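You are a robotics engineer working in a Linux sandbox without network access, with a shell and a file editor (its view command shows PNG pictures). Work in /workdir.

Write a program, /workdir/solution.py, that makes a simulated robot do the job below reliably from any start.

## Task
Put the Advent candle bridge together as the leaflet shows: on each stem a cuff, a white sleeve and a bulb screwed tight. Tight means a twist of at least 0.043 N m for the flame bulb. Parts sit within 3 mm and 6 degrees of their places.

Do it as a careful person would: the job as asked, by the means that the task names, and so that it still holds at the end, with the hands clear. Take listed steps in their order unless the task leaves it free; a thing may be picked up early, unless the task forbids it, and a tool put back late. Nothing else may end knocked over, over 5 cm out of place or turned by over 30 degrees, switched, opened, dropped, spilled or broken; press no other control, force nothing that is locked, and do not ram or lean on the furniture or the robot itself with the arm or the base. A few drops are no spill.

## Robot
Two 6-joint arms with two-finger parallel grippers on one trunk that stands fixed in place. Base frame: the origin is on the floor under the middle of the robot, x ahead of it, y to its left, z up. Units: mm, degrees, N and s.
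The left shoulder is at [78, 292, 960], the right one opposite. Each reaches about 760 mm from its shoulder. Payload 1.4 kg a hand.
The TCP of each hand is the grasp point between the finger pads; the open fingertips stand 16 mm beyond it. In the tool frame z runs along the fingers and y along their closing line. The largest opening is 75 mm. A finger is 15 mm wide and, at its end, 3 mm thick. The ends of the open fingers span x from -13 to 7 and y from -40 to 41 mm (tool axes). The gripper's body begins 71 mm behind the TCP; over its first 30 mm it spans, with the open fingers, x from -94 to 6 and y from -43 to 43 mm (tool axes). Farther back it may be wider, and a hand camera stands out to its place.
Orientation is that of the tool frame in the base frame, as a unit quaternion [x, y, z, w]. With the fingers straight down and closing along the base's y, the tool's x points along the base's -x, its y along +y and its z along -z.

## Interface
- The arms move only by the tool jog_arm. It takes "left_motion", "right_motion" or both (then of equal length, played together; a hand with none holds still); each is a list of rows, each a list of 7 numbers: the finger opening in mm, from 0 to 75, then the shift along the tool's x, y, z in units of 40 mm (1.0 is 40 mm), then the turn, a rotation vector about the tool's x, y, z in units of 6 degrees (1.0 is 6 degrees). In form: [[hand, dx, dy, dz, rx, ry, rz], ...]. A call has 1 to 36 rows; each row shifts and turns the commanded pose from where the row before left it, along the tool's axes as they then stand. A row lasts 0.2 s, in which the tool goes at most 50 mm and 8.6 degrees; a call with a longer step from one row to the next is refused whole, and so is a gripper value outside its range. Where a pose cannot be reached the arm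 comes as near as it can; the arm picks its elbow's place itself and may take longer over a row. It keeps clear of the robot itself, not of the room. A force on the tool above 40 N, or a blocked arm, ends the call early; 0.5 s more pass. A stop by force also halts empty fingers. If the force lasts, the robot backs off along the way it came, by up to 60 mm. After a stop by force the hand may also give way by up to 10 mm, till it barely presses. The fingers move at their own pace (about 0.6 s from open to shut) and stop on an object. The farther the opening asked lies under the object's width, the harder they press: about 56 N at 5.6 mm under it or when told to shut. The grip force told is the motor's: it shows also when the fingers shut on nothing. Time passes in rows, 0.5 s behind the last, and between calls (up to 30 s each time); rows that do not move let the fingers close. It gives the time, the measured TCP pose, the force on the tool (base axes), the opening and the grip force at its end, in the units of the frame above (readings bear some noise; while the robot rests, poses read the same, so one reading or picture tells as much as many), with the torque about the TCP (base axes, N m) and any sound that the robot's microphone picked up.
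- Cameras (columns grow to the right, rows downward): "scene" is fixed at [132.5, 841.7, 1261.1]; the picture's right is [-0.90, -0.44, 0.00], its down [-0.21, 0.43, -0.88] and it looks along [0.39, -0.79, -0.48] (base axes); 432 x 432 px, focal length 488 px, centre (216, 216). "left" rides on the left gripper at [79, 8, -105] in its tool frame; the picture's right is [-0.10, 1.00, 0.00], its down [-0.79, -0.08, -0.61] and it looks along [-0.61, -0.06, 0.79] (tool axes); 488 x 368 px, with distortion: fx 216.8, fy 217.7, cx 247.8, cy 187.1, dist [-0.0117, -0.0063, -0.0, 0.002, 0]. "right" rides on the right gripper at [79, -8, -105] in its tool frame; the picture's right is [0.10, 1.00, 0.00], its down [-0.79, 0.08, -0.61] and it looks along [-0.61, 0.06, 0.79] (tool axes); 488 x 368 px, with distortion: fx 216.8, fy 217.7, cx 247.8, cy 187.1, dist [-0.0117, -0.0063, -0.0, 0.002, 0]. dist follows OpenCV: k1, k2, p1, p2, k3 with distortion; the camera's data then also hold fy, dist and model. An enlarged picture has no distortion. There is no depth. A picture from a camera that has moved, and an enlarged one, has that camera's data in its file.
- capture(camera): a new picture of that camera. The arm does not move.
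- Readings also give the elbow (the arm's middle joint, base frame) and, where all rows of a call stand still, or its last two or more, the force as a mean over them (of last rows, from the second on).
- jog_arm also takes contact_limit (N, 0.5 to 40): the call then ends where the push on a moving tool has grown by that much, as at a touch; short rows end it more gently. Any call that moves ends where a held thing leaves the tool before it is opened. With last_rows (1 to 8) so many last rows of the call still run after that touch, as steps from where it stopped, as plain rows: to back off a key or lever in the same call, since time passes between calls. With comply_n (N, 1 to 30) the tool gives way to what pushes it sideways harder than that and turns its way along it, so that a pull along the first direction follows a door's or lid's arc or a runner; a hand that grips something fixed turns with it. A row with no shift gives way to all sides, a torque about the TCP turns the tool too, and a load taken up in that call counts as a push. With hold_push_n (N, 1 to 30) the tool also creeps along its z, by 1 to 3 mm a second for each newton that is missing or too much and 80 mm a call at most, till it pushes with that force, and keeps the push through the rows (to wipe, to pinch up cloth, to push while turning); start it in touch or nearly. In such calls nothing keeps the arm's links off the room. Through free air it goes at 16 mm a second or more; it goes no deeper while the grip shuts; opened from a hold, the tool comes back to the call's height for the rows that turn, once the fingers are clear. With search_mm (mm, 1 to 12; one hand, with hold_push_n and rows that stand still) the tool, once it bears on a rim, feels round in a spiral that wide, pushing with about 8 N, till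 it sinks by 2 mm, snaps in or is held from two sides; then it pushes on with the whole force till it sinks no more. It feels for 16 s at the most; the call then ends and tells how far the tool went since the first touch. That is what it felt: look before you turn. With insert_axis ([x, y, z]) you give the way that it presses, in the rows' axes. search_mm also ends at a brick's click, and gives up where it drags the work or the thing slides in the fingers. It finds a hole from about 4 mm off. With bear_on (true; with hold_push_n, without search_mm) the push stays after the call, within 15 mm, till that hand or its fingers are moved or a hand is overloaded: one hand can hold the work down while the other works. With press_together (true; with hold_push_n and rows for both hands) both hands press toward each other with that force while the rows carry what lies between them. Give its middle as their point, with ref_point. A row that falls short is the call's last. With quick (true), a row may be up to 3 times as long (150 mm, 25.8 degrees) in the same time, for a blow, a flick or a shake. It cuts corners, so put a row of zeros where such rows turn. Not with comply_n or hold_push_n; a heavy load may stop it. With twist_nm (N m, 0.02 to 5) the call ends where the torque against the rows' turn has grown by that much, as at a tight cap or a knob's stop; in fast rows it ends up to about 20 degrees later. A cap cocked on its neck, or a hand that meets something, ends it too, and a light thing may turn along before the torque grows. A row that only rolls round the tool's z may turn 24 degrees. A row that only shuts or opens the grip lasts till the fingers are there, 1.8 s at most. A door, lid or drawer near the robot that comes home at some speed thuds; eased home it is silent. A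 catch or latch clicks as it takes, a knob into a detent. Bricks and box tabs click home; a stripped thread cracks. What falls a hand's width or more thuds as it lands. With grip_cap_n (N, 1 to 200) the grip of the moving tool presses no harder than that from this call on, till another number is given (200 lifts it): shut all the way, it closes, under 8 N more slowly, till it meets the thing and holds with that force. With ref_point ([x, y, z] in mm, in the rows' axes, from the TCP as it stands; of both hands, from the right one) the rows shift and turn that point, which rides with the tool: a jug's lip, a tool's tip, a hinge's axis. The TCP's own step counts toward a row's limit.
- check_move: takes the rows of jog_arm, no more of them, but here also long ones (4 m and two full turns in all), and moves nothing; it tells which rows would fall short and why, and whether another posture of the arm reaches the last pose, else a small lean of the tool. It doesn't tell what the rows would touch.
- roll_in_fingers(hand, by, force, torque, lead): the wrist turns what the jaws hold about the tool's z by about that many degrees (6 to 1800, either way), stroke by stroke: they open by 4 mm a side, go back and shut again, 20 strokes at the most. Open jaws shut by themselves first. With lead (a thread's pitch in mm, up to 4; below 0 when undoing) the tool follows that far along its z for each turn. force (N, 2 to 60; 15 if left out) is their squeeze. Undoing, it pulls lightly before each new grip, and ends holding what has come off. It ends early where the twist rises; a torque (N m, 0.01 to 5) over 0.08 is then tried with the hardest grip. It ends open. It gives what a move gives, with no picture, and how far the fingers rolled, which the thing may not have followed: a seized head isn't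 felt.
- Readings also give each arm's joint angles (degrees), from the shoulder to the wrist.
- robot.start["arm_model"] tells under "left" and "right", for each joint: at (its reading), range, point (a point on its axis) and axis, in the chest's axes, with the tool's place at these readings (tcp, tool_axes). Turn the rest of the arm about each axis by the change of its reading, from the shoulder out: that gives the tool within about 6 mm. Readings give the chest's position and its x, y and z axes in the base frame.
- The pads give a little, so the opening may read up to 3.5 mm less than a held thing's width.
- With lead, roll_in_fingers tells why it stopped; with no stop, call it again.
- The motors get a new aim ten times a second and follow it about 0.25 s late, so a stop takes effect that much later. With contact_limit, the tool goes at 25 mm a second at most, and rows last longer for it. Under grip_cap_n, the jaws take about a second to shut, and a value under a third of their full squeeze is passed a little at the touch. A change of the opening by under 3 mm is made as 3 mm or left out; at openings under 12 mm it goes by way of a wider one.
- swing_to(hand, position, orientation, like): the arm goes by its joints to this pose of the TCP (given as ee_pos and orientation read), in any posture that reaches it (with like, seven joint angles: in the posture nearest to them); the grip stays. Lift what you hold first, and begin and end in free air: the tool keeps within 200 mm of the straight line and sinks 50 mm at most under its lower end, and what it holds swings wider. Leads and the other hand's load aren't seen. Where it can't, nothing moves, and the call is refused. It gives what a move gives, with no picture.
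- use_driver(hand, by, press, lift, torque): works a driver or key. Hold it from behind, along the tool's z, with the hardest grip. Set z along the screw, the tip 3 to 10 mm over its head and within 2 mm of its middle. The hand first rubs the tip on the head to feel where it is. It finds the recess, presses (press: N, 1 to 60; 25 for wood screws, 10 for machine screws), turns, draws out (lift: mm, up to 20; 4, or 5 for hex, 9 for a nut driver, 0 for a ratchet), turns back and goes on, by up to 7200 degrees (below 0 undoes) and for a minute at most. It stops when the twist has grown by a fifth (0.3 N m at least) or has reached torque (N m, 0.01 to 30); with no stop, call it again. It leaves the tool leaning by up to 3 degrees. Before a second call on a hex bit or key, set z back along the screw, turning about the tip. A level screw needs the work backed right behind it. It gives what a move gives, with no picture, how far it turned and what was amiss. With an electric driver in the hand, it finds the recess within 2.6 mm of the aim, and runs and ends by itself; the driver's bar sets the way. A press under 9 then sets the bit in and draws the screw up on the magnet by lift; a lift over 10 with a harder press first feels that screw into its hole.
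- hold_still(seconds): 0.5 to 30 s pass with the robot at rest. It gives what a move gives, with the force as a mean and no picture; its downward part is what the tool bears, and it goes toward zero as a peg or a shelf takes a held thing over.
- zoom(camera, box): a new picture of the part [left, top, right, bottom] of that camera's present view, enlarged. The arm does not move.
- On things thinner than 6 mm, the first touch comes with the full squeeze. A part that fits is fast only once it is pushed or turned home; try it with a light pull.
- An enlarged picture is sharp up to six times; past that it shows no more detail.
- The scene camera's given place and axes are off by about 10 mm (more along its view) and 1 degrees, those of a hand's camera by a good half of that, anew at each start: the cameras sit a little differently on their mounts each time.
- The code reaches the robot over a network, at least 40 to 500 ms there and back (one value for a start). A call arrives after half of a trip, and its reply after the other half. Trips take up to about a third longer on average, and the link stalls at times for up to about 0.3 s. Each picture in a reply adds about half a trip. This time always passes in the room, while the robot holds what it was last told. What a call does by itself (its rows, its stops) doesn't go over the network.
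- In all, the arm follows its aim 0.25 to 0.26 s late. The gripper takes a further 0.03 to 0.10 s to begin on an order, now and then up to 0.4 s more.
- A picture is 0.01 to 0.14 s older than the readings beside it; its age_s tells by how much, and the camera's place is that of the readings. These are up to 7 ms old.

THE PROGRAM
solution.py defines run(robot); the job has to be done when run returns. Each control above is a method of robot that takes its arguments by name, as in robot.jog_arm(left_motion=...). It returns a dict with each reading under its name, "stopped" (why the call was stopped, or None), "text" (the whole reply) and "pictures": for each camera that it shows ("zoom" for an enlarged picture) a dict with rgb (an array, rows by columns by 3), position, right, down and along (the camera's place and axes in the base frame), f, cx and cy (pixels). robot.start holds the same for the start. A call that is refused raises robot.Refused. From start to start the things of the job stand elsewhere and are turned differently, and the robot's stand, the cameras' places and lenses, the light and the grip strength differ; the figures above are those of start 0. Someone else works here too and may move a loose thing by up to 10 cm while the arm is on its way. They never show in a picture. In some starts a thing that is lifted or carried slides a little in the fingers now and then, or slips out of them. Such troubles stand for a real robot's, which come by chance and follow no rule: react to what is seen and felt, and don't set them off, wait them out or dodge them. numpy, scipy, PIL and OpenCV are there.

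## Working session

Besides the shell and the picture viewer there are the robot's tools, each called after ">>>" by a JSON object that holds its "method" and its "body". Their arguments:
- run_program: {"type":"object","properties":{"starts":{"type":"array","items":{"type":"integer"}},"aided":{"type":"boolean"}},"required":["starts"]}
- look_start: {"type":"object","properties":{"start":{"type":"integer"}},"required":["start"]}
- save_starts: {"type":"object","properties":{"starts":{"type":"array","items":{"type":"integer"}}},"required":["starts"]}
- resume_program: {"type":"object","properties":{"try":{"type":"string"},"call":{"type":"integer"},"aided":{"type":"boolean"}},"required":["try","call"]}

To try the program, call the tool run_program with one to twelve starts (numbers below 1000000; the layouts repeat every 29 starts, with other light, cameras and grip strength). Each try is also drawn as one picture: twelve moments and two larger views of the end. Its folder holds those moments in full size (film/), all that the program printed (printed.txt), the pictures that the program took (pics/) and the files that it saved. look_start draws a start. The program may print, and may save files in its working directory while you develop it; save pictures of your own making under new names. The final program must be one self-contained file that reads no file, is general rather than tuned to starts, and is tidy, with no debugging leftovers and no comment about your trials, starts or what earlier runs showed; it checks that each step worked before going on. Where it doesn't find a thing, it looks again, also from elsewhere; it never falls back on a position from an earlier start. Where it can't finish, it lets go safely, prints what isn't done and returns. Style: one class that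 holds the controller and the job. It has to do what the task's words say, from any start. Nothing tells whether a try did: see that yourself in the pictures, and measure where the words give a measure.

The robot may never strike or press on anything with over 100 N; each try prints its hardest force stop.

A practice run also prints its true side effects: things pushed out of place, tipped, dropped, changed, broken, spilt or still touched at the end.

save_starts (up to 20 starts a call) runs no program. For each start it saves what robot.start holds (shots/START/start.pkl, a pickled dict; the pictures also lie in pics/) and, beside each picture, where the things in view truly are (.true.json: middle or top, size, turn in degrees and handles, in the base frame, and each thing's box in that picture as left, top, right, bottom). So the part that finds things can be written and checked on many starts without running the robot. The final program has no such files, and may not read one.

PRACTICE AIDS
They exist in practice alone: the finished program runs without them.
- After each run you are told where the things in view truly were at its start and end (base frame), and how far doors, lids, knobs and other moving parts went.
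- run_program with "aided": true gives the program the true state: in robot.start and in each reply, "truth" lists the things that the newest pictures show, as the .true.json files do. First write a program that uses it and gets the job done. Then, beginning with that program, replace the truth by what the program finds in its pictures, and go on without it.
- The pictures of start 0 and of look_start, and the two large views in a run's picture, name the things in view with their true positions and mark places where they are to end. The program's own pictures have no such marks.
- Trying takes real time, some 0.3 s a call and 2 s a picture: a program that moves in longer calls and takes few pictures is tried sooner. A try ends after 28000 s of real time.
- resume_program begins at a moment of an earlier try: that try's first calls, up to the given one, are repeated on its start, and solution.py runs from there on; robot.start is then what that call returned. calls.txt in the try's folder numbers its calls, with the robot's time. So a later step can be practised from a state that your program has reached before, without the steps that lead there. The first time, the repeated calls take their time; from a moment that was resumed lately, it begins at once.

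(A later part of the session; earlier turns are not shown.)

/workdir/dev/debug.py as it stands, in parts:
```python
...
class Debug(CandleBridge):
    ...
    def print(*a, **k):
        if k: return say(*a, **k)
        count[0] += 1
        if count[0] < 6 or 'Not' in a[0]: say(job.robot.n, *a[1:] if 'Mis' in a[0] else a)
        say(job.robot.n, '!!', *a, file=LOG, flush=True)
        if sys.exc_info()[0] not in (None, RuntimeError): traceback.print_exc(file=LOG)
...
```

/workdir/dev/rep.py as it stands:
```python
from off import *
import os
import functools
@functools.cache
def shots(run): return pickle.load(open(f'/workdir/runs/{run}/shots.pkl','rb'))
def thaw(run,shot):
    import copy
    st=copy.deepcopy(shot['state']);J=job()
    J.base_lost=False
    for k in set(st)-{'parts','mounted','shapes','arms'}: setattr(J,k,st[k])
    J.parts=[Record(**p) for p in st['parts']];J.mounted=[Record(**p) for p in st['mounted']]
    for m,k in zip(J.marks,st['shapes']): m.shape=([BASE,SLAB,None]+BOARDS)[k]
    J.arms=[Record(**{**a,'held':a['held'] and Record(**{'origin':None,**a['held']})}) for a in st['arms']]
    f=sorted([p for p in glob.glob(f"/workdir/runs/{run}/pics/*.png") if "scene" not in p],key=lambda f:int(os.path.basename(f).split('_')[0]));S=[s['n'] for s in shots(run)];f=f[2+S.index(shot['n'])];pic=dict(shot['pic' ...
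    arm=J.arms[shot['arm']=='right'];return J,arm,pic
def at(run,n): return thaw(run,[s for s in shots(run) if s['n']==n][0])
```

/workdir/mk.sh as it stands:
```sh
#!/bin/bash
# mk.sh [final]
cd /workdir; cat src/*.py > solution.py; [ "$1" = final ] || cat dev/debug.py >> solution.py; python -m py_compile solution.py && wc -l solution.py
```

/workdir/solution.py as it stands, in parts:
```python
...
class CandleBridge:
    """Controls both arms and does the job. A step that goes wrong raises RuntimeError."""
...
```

```bash
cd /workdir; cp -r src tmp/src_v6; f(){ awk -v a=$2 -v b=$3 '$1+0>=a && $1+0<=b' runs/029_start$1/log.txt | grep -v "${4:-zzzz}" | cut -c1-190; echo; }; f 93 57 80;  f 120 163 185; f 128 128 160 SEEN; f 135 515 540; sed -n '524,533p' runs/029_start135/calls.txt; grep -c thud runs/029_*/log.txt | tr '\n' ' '
```

```text
58 SURVEY [ 476.2   41.1  -84.2  388.5 -263.4    1.4  417.5  356.1   -0.6] 15 [('green', [462, 475, 751], 2.31), ('green', [376, 238, 751], 2.31), ('green', [349, -382, 754], 2.12), ('gold',
58 BASE 1.8 None
58   choose 0 1.2 left green [462.2 474.9 750.8] slope 15 head 92 az -269 lean 19 open 53 
62     look 1 0.9 133 stray [-3.7  0.6  4. ] base [476.2  41.1 -84.2]
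63   choose 0 1.5 left green [461.9 474.7 750.8] slope 18 head 89 az 89 lean 19 open 53 
67 !! Mishap: the fingers missed the green cuff
67 RECOVER
69   missing [0, 0, 0, 0] False
69   choose 0 1.2 left green [461.9 474.7 750.8] slope 18 head 89 az 89 lean 9 open 53 
72     look 1 0.8 134 stray [-0.8  0.1  0. ] base [476.3  41.1 -84.2]
73   choose 0 1.2 left green [376.2 238.2 751.4] slope 15 head -91 az -90 lean 9 open 53 
77     look 1 0.81 233 stray [-0.6 -0.7 -0.1] base [476.2  41.2 -84.1]
78   choose 0 1.2 left green [376.3 237.8 752. ] slope 16 head -90 az -90 lean 9 open 53 

163     look 1 0.92 460 stray [0.1 0.1 0.8] base [ 417.2   84.  -119.5]
163   SEEN green 2 merit 2.07 h -77.5 true [  0.   0. -78.] t0
163 BASE 0.4 None
163   choose 1 1.9 left gold [341.7 436.2 756.1] slope 3 head 61 az 60 lean 9 open 53 
167     look 1 0.85 174 stray [ 0.3  0.7 -0.3] base [ 417.2   84.  -119.5]
168   choose 1 2.2 left gold [341.1 436.3 755.7] slope 0 head -114 az 60 lean 9 open 53 
173 !! Mishap: the fingers missed the gold cuff
173 RECOVER
175   missing [0, 0, 0, 0] False
175   choose 1 2.0 left gold [341.1 436.3 755.7] slope 0 head -114 az -260 lean 19 open 53 
178     look 1 0.84 112 stray [-1.2  0.2  0.5] base [ 417.3   84.  -119.5]
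179   choose 1 2.3 left gold [400.3 430.2 755.3] slope 0 head -100 az 79 lean 9 open 53 
182     look 1 0.85 191 stray [-0.7  0.3  0.2] base [ 417.3   84.  -119.5]
183   choose 1 2.3 left gold [400.1 429.3 755.5] slope 0 head -75 az 80 lean 9 open 53 

130     look 1 0.92 339 stray [0.1 0.1 1.1] base [419.2  73.3  58.4]
130   choose 2 3.4 right green [ 306.8 -174.   747. ] slope 1 head 167 az -19 lean -19 open 53 
136     look 1 0.73 225 stray [-0.2  0.   0.2] base [419.5  73.5  58.5]
137   choose 2 3.4 right green [ 307.  -173.6  747.5] slope 0 head 150 az -20 lean -19 open 53 
141 !! Mishap: the fingers missed the green cuff
141 RECOVER
143   missing [0, 0, 0, 0] False
143   choose 2 3.4 left green [ 307.  -173.6  747.5] slope 0 head 150 az 49 lean -9 open 53 
149     look 1 0.81 195 stray [-0.4 -0.9 -0.3] base [419.4  73.1  58.5]
150   choose 2 inf
150 !! Mishap: no green cuff is in sight and within reach
150 RECOVER
159     look 1 0.96 200 stray [ 0.4 -0.1  0.3] base [419.   73.   58.4]

517     look 1 0.89 379 stray [-0.3  0.  -0.4] base [389.4  82.3 -77.9]
518     held 0.48 [-7.6 -0.4  4.4] lean 58.3 side -0.3 taken [-9.7 -0.3  5.2] 57.3 o 16.1
524     look 1 0.9 397 stray [-0.3  0.1  0.4] base [389.3  82.4 -78.3]
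525     held 0.49 [-9.3  0.2  5. ] lean 54.0 side -1.5 taken [-9.7 -0.3  5.2] 57.3 o 16.1
525   INSERT bulb lean 53 False tool [ 2.3 -3.1 -3.2] miss [ 3.5 -2.1  1.7] across 1.8 along 4.1 true [ 2.2 -1.7 26. ] t2 Fz 1.8
527     look 1 0.89 401 stray [-0.  -0.5  0. ] base [389.2  82.5 -78.4]
528     held 0.53 [-8.8  0.7  3.9] lean 52.6 side -1.3 taken [-9.7 -0.3  5.2] 57.3 o 16.1
530 !! Mishap: stopped in row 10 (left hand): the force on the tool passed its limit at 40 N (the readings are from after the stop); the commanded pose is now the measured one
530 RECOVER
531   missing [0, 0, 0, 0] False
531 MOUNT bulb 4 left az -18.0 lean 52 cost 0.6
534     look 1 0.81 271 stray [-3.   3.4  6.1] base [388.3  82.3 -78.5]
535     held 0.5 [-8.8  0.6  4.8] lean 52.3 side -0.4 taken [-9.7 -0.3  5.2] 57.3 o 16.1
537     look 1 0.86 430 stray [-0.4  0.8  2. ] base [388.2  82.2 -80. ]
538     held 0.51 [-9.2 -0.7  4.1] lean 51.2 side 0.5 taken [-9.7 -0.3  5.2] 57.3 o 16.1

524 1056.4 s capture
525 1056.9 s zoom
526 1058.6 s jog_arm
527 1058.7 s capture
528 1059.2 s zoom
529 1060.8 s jog_arm
530 1063.2 s jog_arm
531 1065.3 s jog_arm
532 1066.7 s jog_arm
533 1067.4 s swing_to
runs/029_start117/log.txt:0 runs/029_start120/log.txt:0 runs/029_start124/log.txt:0 runs/029_start127/log.txt:0 runs/029_start128/log.txt:0 runs/029_start131/log.txt:0 runs/029_start132/log.txt:0 runs/029_start133/log.txt:0 runs/029_start134/log.txt:0 runs/029_start135/log.txt:0 runs/029_start136/log.txt:0 runs/029_start93/log.txt:0 
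```

```bash
cd /workdir && for f in runs/02[5-9]_*/log.txt; do grep -H -B3 -A6 "passed its limit" $f | grep -v "held 0\|RECOVER\|missing" | sed 's/runs\///; s/\/log.txt//' | cut -c1-150; done; cd dev; export OMP_NUM_THREADS=1; cat > t8.py <<'E'
from rep import *
import re
for f in sorted(glob.glob('/workdir/runs/02[6-9]_*/log.txt')):
    run=f.split('/')[-2]
    for l in open(f):
        if 'passed its limit' in l:
            n=int(l.split()[0]);S=shots(run);a=[s for s in S if s['n']<n][-1];b=[s for s in S if s['n']>n][0]
            for s in (a,b):
                r=s['state']['reply'];h=s['arm'];print(run,s['n'],h,s['why'][-4:],r[h+'_joint angles'],r[h+'_force'],r[h+'_ee_pos'])
E
python t8.py
```

```text
025_start18-483     look 1 0.76 425 stray [ 0.7  0.6 -0.2] base [374.9  31.   88.1]
025_start18:486 !! Trying again: stopped in row 14 (left hand): the force on the tool passed its limit at 40 N (the readings are from after the stop);
025_start18-487 MOUNT bulb 4 left az 84.0 lean -49 cost 0.5
025_start18-490     look 1 0.72 428 stray [-0.1  1.1 -0.6] base [375.5  30.7  87.4]
026_start17-714     unsettled [ 0.3 -1.6 -1.2]
026_start17-715     look 1 0.83 339 stray [-2.7 -4.2  5.5] base [410.8 -30.9 -67.8]
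026_start17:720 !! Mishap: stopped in row 21 (right hand): the force on the tool passed its limit at 40 N (the readings are from after the stop); the 
026_start17-721 MOUNT bulb 1 right az 12.0 lean 57 cost 0.5
026_start17-724     look 1 0.8 407 stray [-4.6  3.7  6.8] base [410.6 -31.9 -67.5]
026_start17-727     look 1 0.82 560 stray [-3.5  1.9  6.8] base [410.4 -33.5 -67. ]
026_start21-483     look 1 0.86 479 stray [-0.7  0.1  0.3] base [435.   32.9  72.3]
026_start21:488 !! Mishap: stopped in row 8 (right hand): the force on the tool passed its limit at 40 N (the readings are from after the stop); the c
026_start21-492     look 1 0.93 527 stray [-0.7  0.7  0.6] base [434.4  32.9  72.2]
026_start21-492   SEEN bulb 0 merit 0.92 h 16.6 true [ -3.7  -9.1 122. ] t67
026_start21-498     look 1 0.86 523 stray [ 0.   0.5 -0.5] base [434.9  32.3  72.1]
026_start21-498   SEEN bulb 0 merit 0.66 h 17.2 true [ 150.3 -187.1 -100. ] t96
026_start21-501     look 1 0.87 578 stray [-0.1  0.6 -0.7] base [434.9  31.7  72.2]
026_start4-789   choose 2 1.3 left bulb [311.6 569.1 748.3] slope 95 head -59 az -59 lean -35 open 28 
026_start4-792     look 0 0.0 0 stray [ 0. -0.  0.] base [ 414.3   84.7 -119.8]
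026_start4-793   choose 2 1.4 left bulb [311.1 570.3 748.6] slope 91 head -59 az -59 lean -35 open 28 
026_start4:798 !! Mishap: stopped in row 1 (left hand): the force on the tool passed its limit at 40 N (the readings are from after the stop); the com
026_start4-800   choose 2 1.3 left bulb [311.1 570.3 748.6] slope 91 head -59 az -59 lean -35 open 28 
026_start4-803     look 0 0.0 0 stray [-0.  0. -0.] base [ 414.3   84.7 -119.8]
026_start4-804   choose 2 1.3 left bulb [311.  570.7 748.6] slope 91 head -59 az -59 lean -35 open 28 
026_start4-810     unsettled [1.7 0.8 3.1]
027_start24-545   INSERT bulb lean 58 False tool [ 1.3 -0.6 -2.3] miss [ 4.8 -2.1  1.4] across 1.0 along 5.4 true [ 1.5 -3.  26. ] t4 Fz 1.4
027_start24-547     look 1 0.9 276 stray [-0.1 -0.3 -0.1] base [402.7  21.2 -68.3]
027_start24:552 !! Mishap: stopped in row 19 (left hand): the force on the tool passed its limit at 40 N (the readings are from after the stop); the c
027_start24-553 MOUNT bulb 4 left az -24.0 lean 63 cost 0.6
027_start24-556     look 1 0.78 145 stray [-0.6 -0.   1.5] base [402.2  21.3 -68.4]
027_start24-559     look 1 0.88 252 stray [-0.9  0.7  0.9] base [401.5  21.8 -68.5]
029_start135-525   INSERT bulb lean 53 False tool [ 2.3 -3.1 -3.2] miss [ 3.5 -2.1  1.7] across 1.8 along 4.1 true [ 2.2 -1.7 26. ] t2 Fz 1.8
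029_start135-527     look 1 0.89 401 stray [-0.  -0.5  0. ] base [389.2  82.5 -78.4]
029_start135:530 !! Mishap: stopped in row 10 (left hand): the force on the tool passed its limit at 40 N (the readings are from after the stop); the 
029_start135-531 MOUNT bulb 4 left az -18.0 lean 52 cost 0.6
029_start135-534     look 1 0.81 271 stray [-3.   3.4  6.1] base [388.3  82.3 -78.5]
029_start135-537     look 1 0.86 430 stray [-0.4  0.8  2. ] base [388.2  82.2 -80. ]
026_start17 716 right ['mount', 'watch', 'watch', 'close_up'] [33.8, 16.4, 0.0, 120.2, -2.6, 53.4, -25.1] [-0.3, 0.1, -1.2] [375.6, 12.3, 896.0]
026_start17 724 right ['watch', 'watch', 'look', 'look'] [55.1, 12.5, 0.0, 114.6, 8.3, 124.9, 29.0] [-1.4, -2.7, -1.2] [373.8, 14.5, 932.1]
026_start21 484 right ['mount', 'watch', 'watch', 'close_up'] [7.6, 39.8, 0.0, 99.5, 48.3, 35.5, 79.8] [2.5, -1.6, 0.0] [404.4, -92.2, 883.4]
026_start21 492 right ['recover', 'search', 'look', 'look'] [31.8, 35.4, 0.0, 55.8, 81.4, 90.0, -10.3] [-2.6, -1.6, -1.1] [409.9, -91.8, 985.8]
026_start4 793 left ['fetch', 'line_up', 'review', 'close_up'] [-26.5, 35.8, 0.0, 110.2, 36.4, 124.8, -84.3] [-0.9, 1.6, 0.2] [314.1, 572.8, 819.0]
026_start4 803 left ['watch', 'watch', 'look', 'look'] [-27.0, 35.9, 0.0, 109.7, 36.3, 124.7, -84.3] [-1.4, -0.1, 1.5] [314.3, 576.3, 820.1]
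027_start24 548 left ['mount', 'watch', 'watch', 'close_up'] [50.4, 29.9, 0.0, 106.1, -13.4, 109.8, 18.1] [-1.2, 1.3, -2.5] [438.3, -88.4, 892.1]
027_start24 556 left ['watch', 'watch', 'look', 'look'] [51.1, 25.6, 0.0, 107.5, -15.8, 112.2, 17.0] [1.2, -2.5, 0.9] [439.8, -89.5, 929.9]
029_start135 528 left ['mount', 'watch', 'watch', 'close_up'] [50.0, 22.1, 0.0, 114.3, -7.0, 113.8, 21.8] [0.1, -0.3, -1.5] [411.8, -38.7, 889.4]
029_start135 534 left ['watch', 'watch', 'look', 'look'] [49.9, 18.8, 0.0, 108.4, 3.4, 113.8, 22.3] [0.5, -1.6, 2.1] [413.1, -38.9, 927.1]
```

```bash
cd /workdir && grep -H MOVED runs/02[6-9]_*/log.txt | sed 's/runs\///; s/\/log.txt//' | cut -c1-130 | head -30; grep -h SOUND runs/02[6-9]_*/log.txt | cut -d' ' -f3- | sort | uniq -c; grep -h "Mishap" runs/02[6-9]_*/log.txt | cut -d' ' -f4- | sed 's/row [0-9]* (.* hand)//' | cut -c1-70 | sort | uniq -c; grep -h TWISTS runs/02[6-9]_*/log.txt | python -c "
import sys,numpy as np
L=[(eval(l[l.index('['):l.index(']')+1]),l.split()[-1]) for l in sys.stdin]
print(len(L),sum(d=='True' for _,d in L),sorted(round(max(t[-2:]),2) for t,d in L if t)[:12],sorted(round(min(t[-2:]),2) for t,d in L if t)[:12])
for t,d in L:
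    if t and min(t[-2:])<0.08: print(t,d)"
```

```text
028_start87:695     look 1 0.93 251 stray [-0.1 -0.7  0.7] base [406.3  22.3 -80.4] MOVED [66]
      1 heard: thud
      1 a board is not where it was
     39 a pose is out of reach
      1 no bulb is in sight and within reach
      4 no bulb is within reach
      1 no gold cuff is in sight and within reach
      2 no green cuff is in sight and within reach
      5 stopped in : the force on the tool passed its limit at 40 N (the readi
      3 stopped in : the held thing left the tool; the commanded pose is now t
      6 the bulb does not go onto its stem
      1 the bulb has to be brought up another way
      3 the bulb is not on its stem
      1 the fingers missed the bulb
      2 the fingers missed the gold cuff
      2 the fingers missed the green cuff
      1 the sleeve does not go onto its stem
     49 there is no room to set a part down
232 232 [0.1, 0.11, 0.11, 0.11, 0.11, 0.11, 0.11, 0.12, 0.12, 0.12, 0.12, 0.12] [-0.01, 0.0, 0.03, 0.03, 0.03, 0.05, 0.05, 0.05, 0.06, 0.06, 0.06, 0.06]
[0.01, 0.05, 0.0, 0.02, 0.01, 0.01, 0.04, 0.04, 0.07, 0.11] True
[0.05, 0.06, 0.07, 0.07, 0.0, 0.03, 0.02, 0.06, 0.2] True
[0.05, 0.02, 0.01, 0.02, -0.01, 0.02, 0.01, 0.05, 0.13, 0.07] True
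[0.06, 0.05, 0.01, -0.04, 0.04, 0.04, 0.0, 0.1, 0.06, 0.11] True
[0.01, 0.01, 0.03, 0.02, 0.03, 0.05, 0.03, 0.18, 0.07] True
[0.03, 0.03, 0.02, 0.04, 0.03, 0.03, 0.05, 0.2, 0.03] True
[0.05, 0.06, 0.04, 0.04, 0.05, 0.01, 0.05, 0.14, 0.05, 0.12] True
[0.03, 0.04, 0.04, 0.03, 0.04, 0.0, 0.02, 0.13, 0.04, 0.06, 0.1, 0.06] True
[-0.01, 0.05, 0.04, 0.02, 0.03, 0.05, 0.01, 0.07, 0.07, 0.12] True
[0.06, 0.03, 0.07, 0.06, 0.03, 0.02, 0.05, 0.05, 0.09, 0.09, 0.1, 0.03, 0.14] True
[0.04, 0.02, 0.04, 0.01, 0.03, 0.05, 0.04, 0.01, 0.23, 0.0] True
[0.03, 0.03, 0.01, 0.04, 0.03, 0.03, 0.04, 0.16, 0.05] True
[0.06, 0.03, 0.02, 0.02, 0.05, 0.05, 0.06, 0.16, 0.05, 0.18] True
[0.01, 0.04, 0.06, 0.02, 0.03, 0.04, 0.04, 0.12, 0.06] True
[0.06, 0.03, 0.01, 0.01, -0.01, 0.05, 0.05, 0.06, 0.12] True
[0.03, 0.02, 0.03, 0.03, 0.03, -0.01, 0.03, 0.06, 0.13] True
[0.04, 0.01, 0.06, 0.0, 0.01, 0.02, 0.06, 0.05, 0.05, 0.19, 0.06] True
[0.0, 0.03, -0.01, 0.01, 0.01, 0.02, 0.01, 0.15, 0.06] True
[0.02, 0.04, 0.0, 0.04, 0.01, 0.05, 0.0, 0.03, 0.05, 0.11, -0.01, 0.21] True
[0.05, 0.04, 0.02, 0.05, 0.07, 0.04, 0.04, 0.06, 0.03, 0.3, 0.06, 0.26] True
[0.03, 0.08, 0.02, 0.04, 0.03, 0.02, 0.05, -0.01, 0.08, 0.27, 0.23, 0.03] True
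```

```bash
cd /workdir && ./mk.sh && cat >> solution.py <<'E'


_check = CandleBridge.check
_forced = set()
def check(self, part):
    _check(self, part)
    if part.kind not in _forced:
        _forced.add(part.kind); part.done = False; part.height += 12
CandleBridge.check = check
_install = CandleBridge.install
CandleBridge.install = lambda self, kind, stem: True if (kind, stem) not in (('green', 0), ('green', 4), ('gold', 1), ('white', 0)) else _install(self, kind, stem)
E
python -c "import ast;ast.parse(open('solution.py').read())"
```

```text
1988 solution.py
```

>>> {"method": "run_program", "body": {"starts": [137,138], "aided": true}}

```text
start 137: the program ran to its end; ended at 540 s after 252 calls; force stops 0; side effects: none; picture: runs/030_start137/film.png
truly, at the start (base frame, mm): stepped candle base middle [514.0, 32.0, 817.0], turned -158.0 degrees; candle cuff middle [578.0, 298.0, 755.0], turned -84.0 degrees; candle sleeve middle [453.0, 441.0, 783.0], turned 1.0 degrees; candle cuff middle [406.0, 414.0, 755.0], turned 177.0 degrees; candle sleeve middle [375.0, 203.0, 751.0], turned 179.0 degrees; candle cuff middle [559.0, 406.0, 755.0], turned -1.0 degrees; candle sleeve middle [422.0, 302.0, 783.0], turned 23.0 degrees; candle cuff middle [426.0, -200.0, 755.0], turned 29.0 degrees; candle sleeve middle [448.0, -309.0, 783.0], turned 138.0 degrees; candle cuff middle [647.0, -363.0, 751.0], turned -138.0 degrees; candle sleeve middle [637.0, -277.0, 783.0], turned 143.0 degrees; flame bulb middle [642.0, 399.0, 755.0], turned -158.0 degrees; flame bulb middle [680.0, 481.0, 748.0], turned 50.0 degrees; flame bulb middle [603.0, 213.0, 748.0], turned -110.0 degrees; flame bulb middle [428.0, -362.0, 755.0], turned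 110.0 degrees; second candle board middle [508.0, -279.0, 752.0], turned -74.0 degrees
truly, at the end (base frame, mm): stepped candle base middle [445.0, 30.0, 817.0], turned -108.0 degrees; candle cuff middle [483.0, 148.0, 777.0], turned -106.0 degrees; candle sleeve middle [453.0, 441.0, 783.0], turned 1.0 degrees; candle cuff middle [406.0, 414.0, 755.0], turned 177.0 degrees; candle sleeve middle [375.0, 203.0, 751.0], turned 179.0 degrees; candle cuff middle [559.0, 406.0, 755.0], turned -1.0 degrees; candle sleeve middle [422.0, 302.0, 783.0], turned 23.0 degrees; candle cuff middle [426.0, -29.0, 797.0], turned 107.0 degrees; candle sleeve middle [406.0, -87.0, 819.0], turned 171.0 degrees; candle cuff middle [407.0, -88.0, 777.0], turned -8.0 degrees; candle sleeve middle [637.0, -277.0, 783.0], turned 143.0 degrees; flame bulb middle [642.0, 399.0, 755.0], turned -158.0 degrees; flame bulb middle [680.0, 481.0, 748.0], turned 50.0 degrees; flame bulb middle [603.0, 213.0, 748.0], turned -110.0 degrees; flame bulb middle [556.0, -276.0, 755.0], turned -116.0 degrees; flame bulb middle [428.0, -361.0, 755.0], turned 110.0 degrees
AMISS [('green', 1), ('green', 2), ('white', 0), ('white', 1), ('white', 2), ('white', 3), ('bulb', 0), ('bulb', 1), ('bulb', 2), ('bulb', 3), ('bulb', 4)]
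calls 252 mishaps 0 wall 405 cpu 44

start 138: the program ran to its end; ended at 479 s after 242 calls; force stops 0; side effects: none; picture: runs/030_start138/film.png
truly, at the start (base frame, mm): stepped candle base middle [482.0, 97.0, 817.0], turned -137.0 degrees; candle cuff middle [352.0, 447.0, 755.0], turned 76.0 degrees; candle sleeve middle [462.0, 402.0, 783.0], turned -137.0 degrees; candle cuff middle [518.0, 296.0, 752.0], turned -167.0 degrees; candle sleeve middle [499.0, 431.0, 783.0], turned -47.0 degrees; candle cuff middle [333.0, 310.0, 747.0], turned -142.0 degrees; candle sleeve middle [646.0, 515.0, 751.0], turned 114.0 degrees; candle cuff middle [330.0, -97.0, 753.0], turned 49.0 degrees; candle sleeve middle [429.0, -183.0, 783.0], turned -45.0 degrees; candle cuff middle [556.0, -292.0, 755.0], turned 148.0 degrees; candle sleeve middle [600.0, -183.0, 783.0], turned 149.0 degrees; flame bulb middle [594.0, 307.0, 748.0], turned -127.0 degrees; flame bulb middle [551.0, 407.0, 755.0], turned 97.0 degrees; flame bulb middle [393.0, 512.0, 747.0], turned 86.0 degrees; flame bulb middle [428.0, -308.0, 748.0], turned -123.0 degrees; flame bulb middle [638.0, -137.0, 748.0], turned 31.0 degrees
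truly, at the end (base frame, mm): stepped candle base middle [405.0, 97.0, 817.0], turned -118.0 degrees; candle cuff middle [345.0, -11.0, 777.0], turned 1.0 degrees; candle sleeve middle [462.0, 402.0, 783.0], turned -137.0 degrees; candle cuff middle [518.0, 296.0, 752.0], turned -167.0 degrees; candle sleeve middle [499.0, 431.0, 783.0], turned -47.0 degrees; candle cuff middle [463.0, 207.0, 777.0], turned -101.0 degrees; candle sleeve middle [646.0, 515.0, 751.0], turned 114.0 degrees; candle cuff middle [375.0, 43.0, 797.0], turned -130.0 degrees; candle sleeve middle [346.0, -11.0, 819.0], turned -15.0 degrees; candle cuff middle [556.0, -292.0, 755.0], turned 148.0 degrees; candle sleeve middle [600.0, -183.0, 783.0], turned 149.0 degrees; flame bulb middle [594.0, 307.0, 748.0], turned -127.0 degrees; flame bulb middle [551.0, 407.0, 755.0], turned 97.0 degrees; flame bulb middle [393.0, 512.0, 747.0], turned 86.0 degrees; flame bulb middle [428.0, -308.0, 748.0], turned -123.0 degrees; flame bulb middle [638.0, -137.0, 748.0], turned 31.0 degrees
AMISS [('green', 1), ('green', 2), ('white', 0), ('white', 1), ('white', 2), ('white', 3), ('bulb', 0), ('bulb', 1), ('bulb', 2), ('bulb', 3), ('bulb', 4)]
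calls 242 mishaps 0 wall 407 cpu 43
```

```bash
cd /workdir; for s in 137 138; do grep -A5 "PRESS" runs/030_start$s/log.txt | grep -v "choose\|^--" | cut -c1-120; done
```

```text
110 PRESS green 0
116     look 1 0.88 360 stray [-0.   0.4  0.6] base [436.1  33.4  72.3]
125     look 1 0.87 395 stray [ 0.7 -0.6  0.1] base [436.   33.4  72.3]
125   SEEN green 0 merit 1.88 h -77.0 true [  0.3  -0.1 -78. ] t0
129     look 1 0.87 205 stray [4.2 5.5 0.2] base [436.   33.4  72.3]
193 PRESS gold 1
199     look 1 0.85 376 stray [-0.1  0.2  0.3] base [435.9  33.3  72.4]
205     look 1 0.87 378 stray [ 0.9 -0.9  0. ] base [436.1  33.4  72.3]
205   SEEN gold 1 merit 1.57 h -77.0 true [  0.2  -0.  -78. ] t0
205 BASE 0.3 None
234 PRESS white 0
240     look 1 0.88 299 stray [-0.2  0.6  0.5] base [436.5  33.4  72.3]
246     look 1 0.88 332 stray [-0.3 -0.6  0.4] base [436.4  33.3  72.3]
246   SEEN white 0 merit 1.92 h -35.5 true [ -0.7   0.9 -36. ] t0
90 PRESS green 0
93     look 1 0.84 515 stray [-0.3  1.4  1.2] base [482.1  93.3  42.2]
100     look 1 0.82 511 stray [0.2 0.7 0.7] base [481.9  93.4  42.2]
100   SEEN green 0 merit 1.95 h -76.6 true [ -0.3   0.6 -78. ] t0
103     look 1 0.82 172 stray [ 0.3  0.2 -0.1] base [482.   93.4  42.2]
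168 PRESS gold 1
171     look 1 0.8 371 stray [-0.7 -0.   0.4] base [481.8  92.9  42.3]
177     look 1 0.81 381 stray [-0.3 -0.1  0.5] base [481.5  92.9  42.2]
177   SEEN gold 1 merit 2.01 h -77.2 true [  0.3   0.3 -78. ] t0
177 BASE 2.7 ('left', array([405. ,  92.9,  62.2]), 0.4)
183     look 1 0.87 475 stray [-0.1  0.5  0.4] base [481.9  93.7  42.2]
227 PRESS white 0
230     look 1 0.84 413 stray [-0.5  0.3  0.1] base [404.1  95.   61. ]
236     look 1 0.84 418 stray [-0.2  0.5  0.1] base [404.1  95.   61. ]
236   SEEN white 0 merit 2.24 h -35.5 true [ -0.8   1.5 -36. ] t0
```

View /workdir/runs/029_start135/film.png

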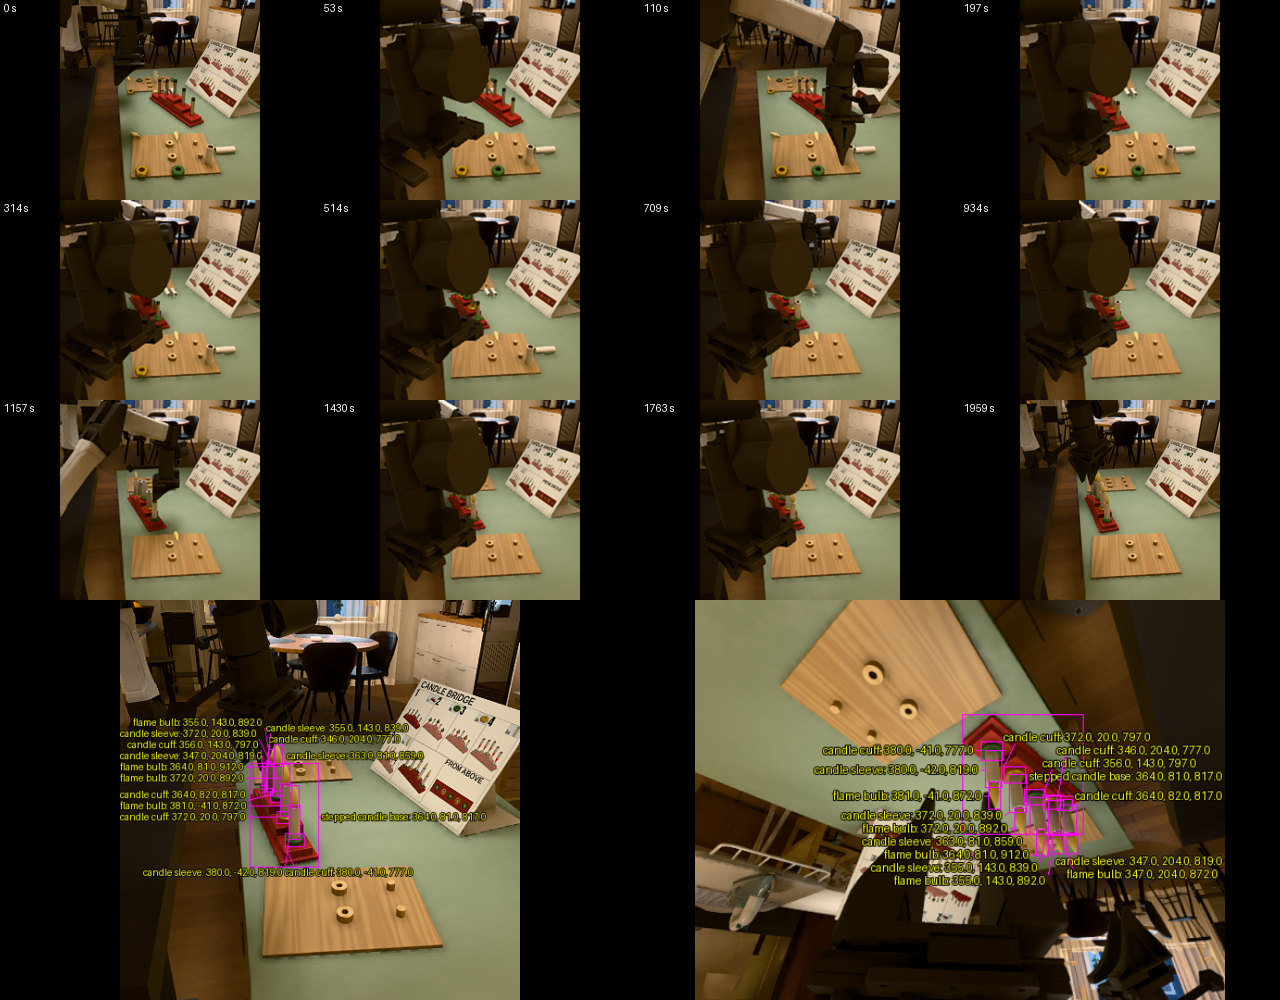

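```bash
cd /workdir && cat mk.sh && diff -r src tmp/src_v6 && echo same && ./mk.sh final && wc solution.py && python -c "import ast;ast.parse(open('solution.py').read());print('ok')" && python dev/lint.py solution.py; grep -n -i -E "truth|open\(|pickle|debug|start [0-9]|run [0-9]|print\(" solution.py
```

```text
#!/bin/bash
# mk.sh [final]
cd /workdir; cat src/*.py > solution.py; [ "$1" = final ] || cat dev/debug.py >> solution.py; python -m py_compile solution.py && wc -l solution.py
same
1877 solution.py
 1877 11655 95755 solution.py
ok
unused local unwanted besides
unused local x lathe
unused local y lathe
unused local angles lathe
unused local way board
unused local side finger
unused local spread fit
unused local views match
unused local pose blocks_of
unused local mount arm_poses
unused local from_world scenes
unused local x scenes
unused local near fit_part
unused local x scenes
unused local reverse best_fit
unused local near find_parts
unused local aside clearance
unused local arm viewpoints
unused local change search
unused globals {'STEM_LENGTH', 'finger', 'side', '_'}
unknown attrs set() unused set()
long []
1840:                print('Mishap:', trouble)
1856:                    print(f'Not done: the {size.name} on stem {stem + 1}')
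1872:            print('Not done: the base was not found, so nothing is mounted')
```

```bash
cd /workdir; wc src/*.py
```

```text
  197   992  6855 src/a_head.py
  102   699  5238 src/b_shapes.py
  293  2046 15372 src/c_vision.py
  118   780  5510 src/d_room.py
   47   387  2488 src/e_class.py
   67   349  3065 src/f_model.py
  226  1456 13214 src/g_see.py
  254  1948 16359 src/h_plan.py
   97   532  4726 src/i_move.py
  186  1078  9791 src/j_look.py
  290  1388 13137 src/k_job.py
 1877 11655 95755 total
```

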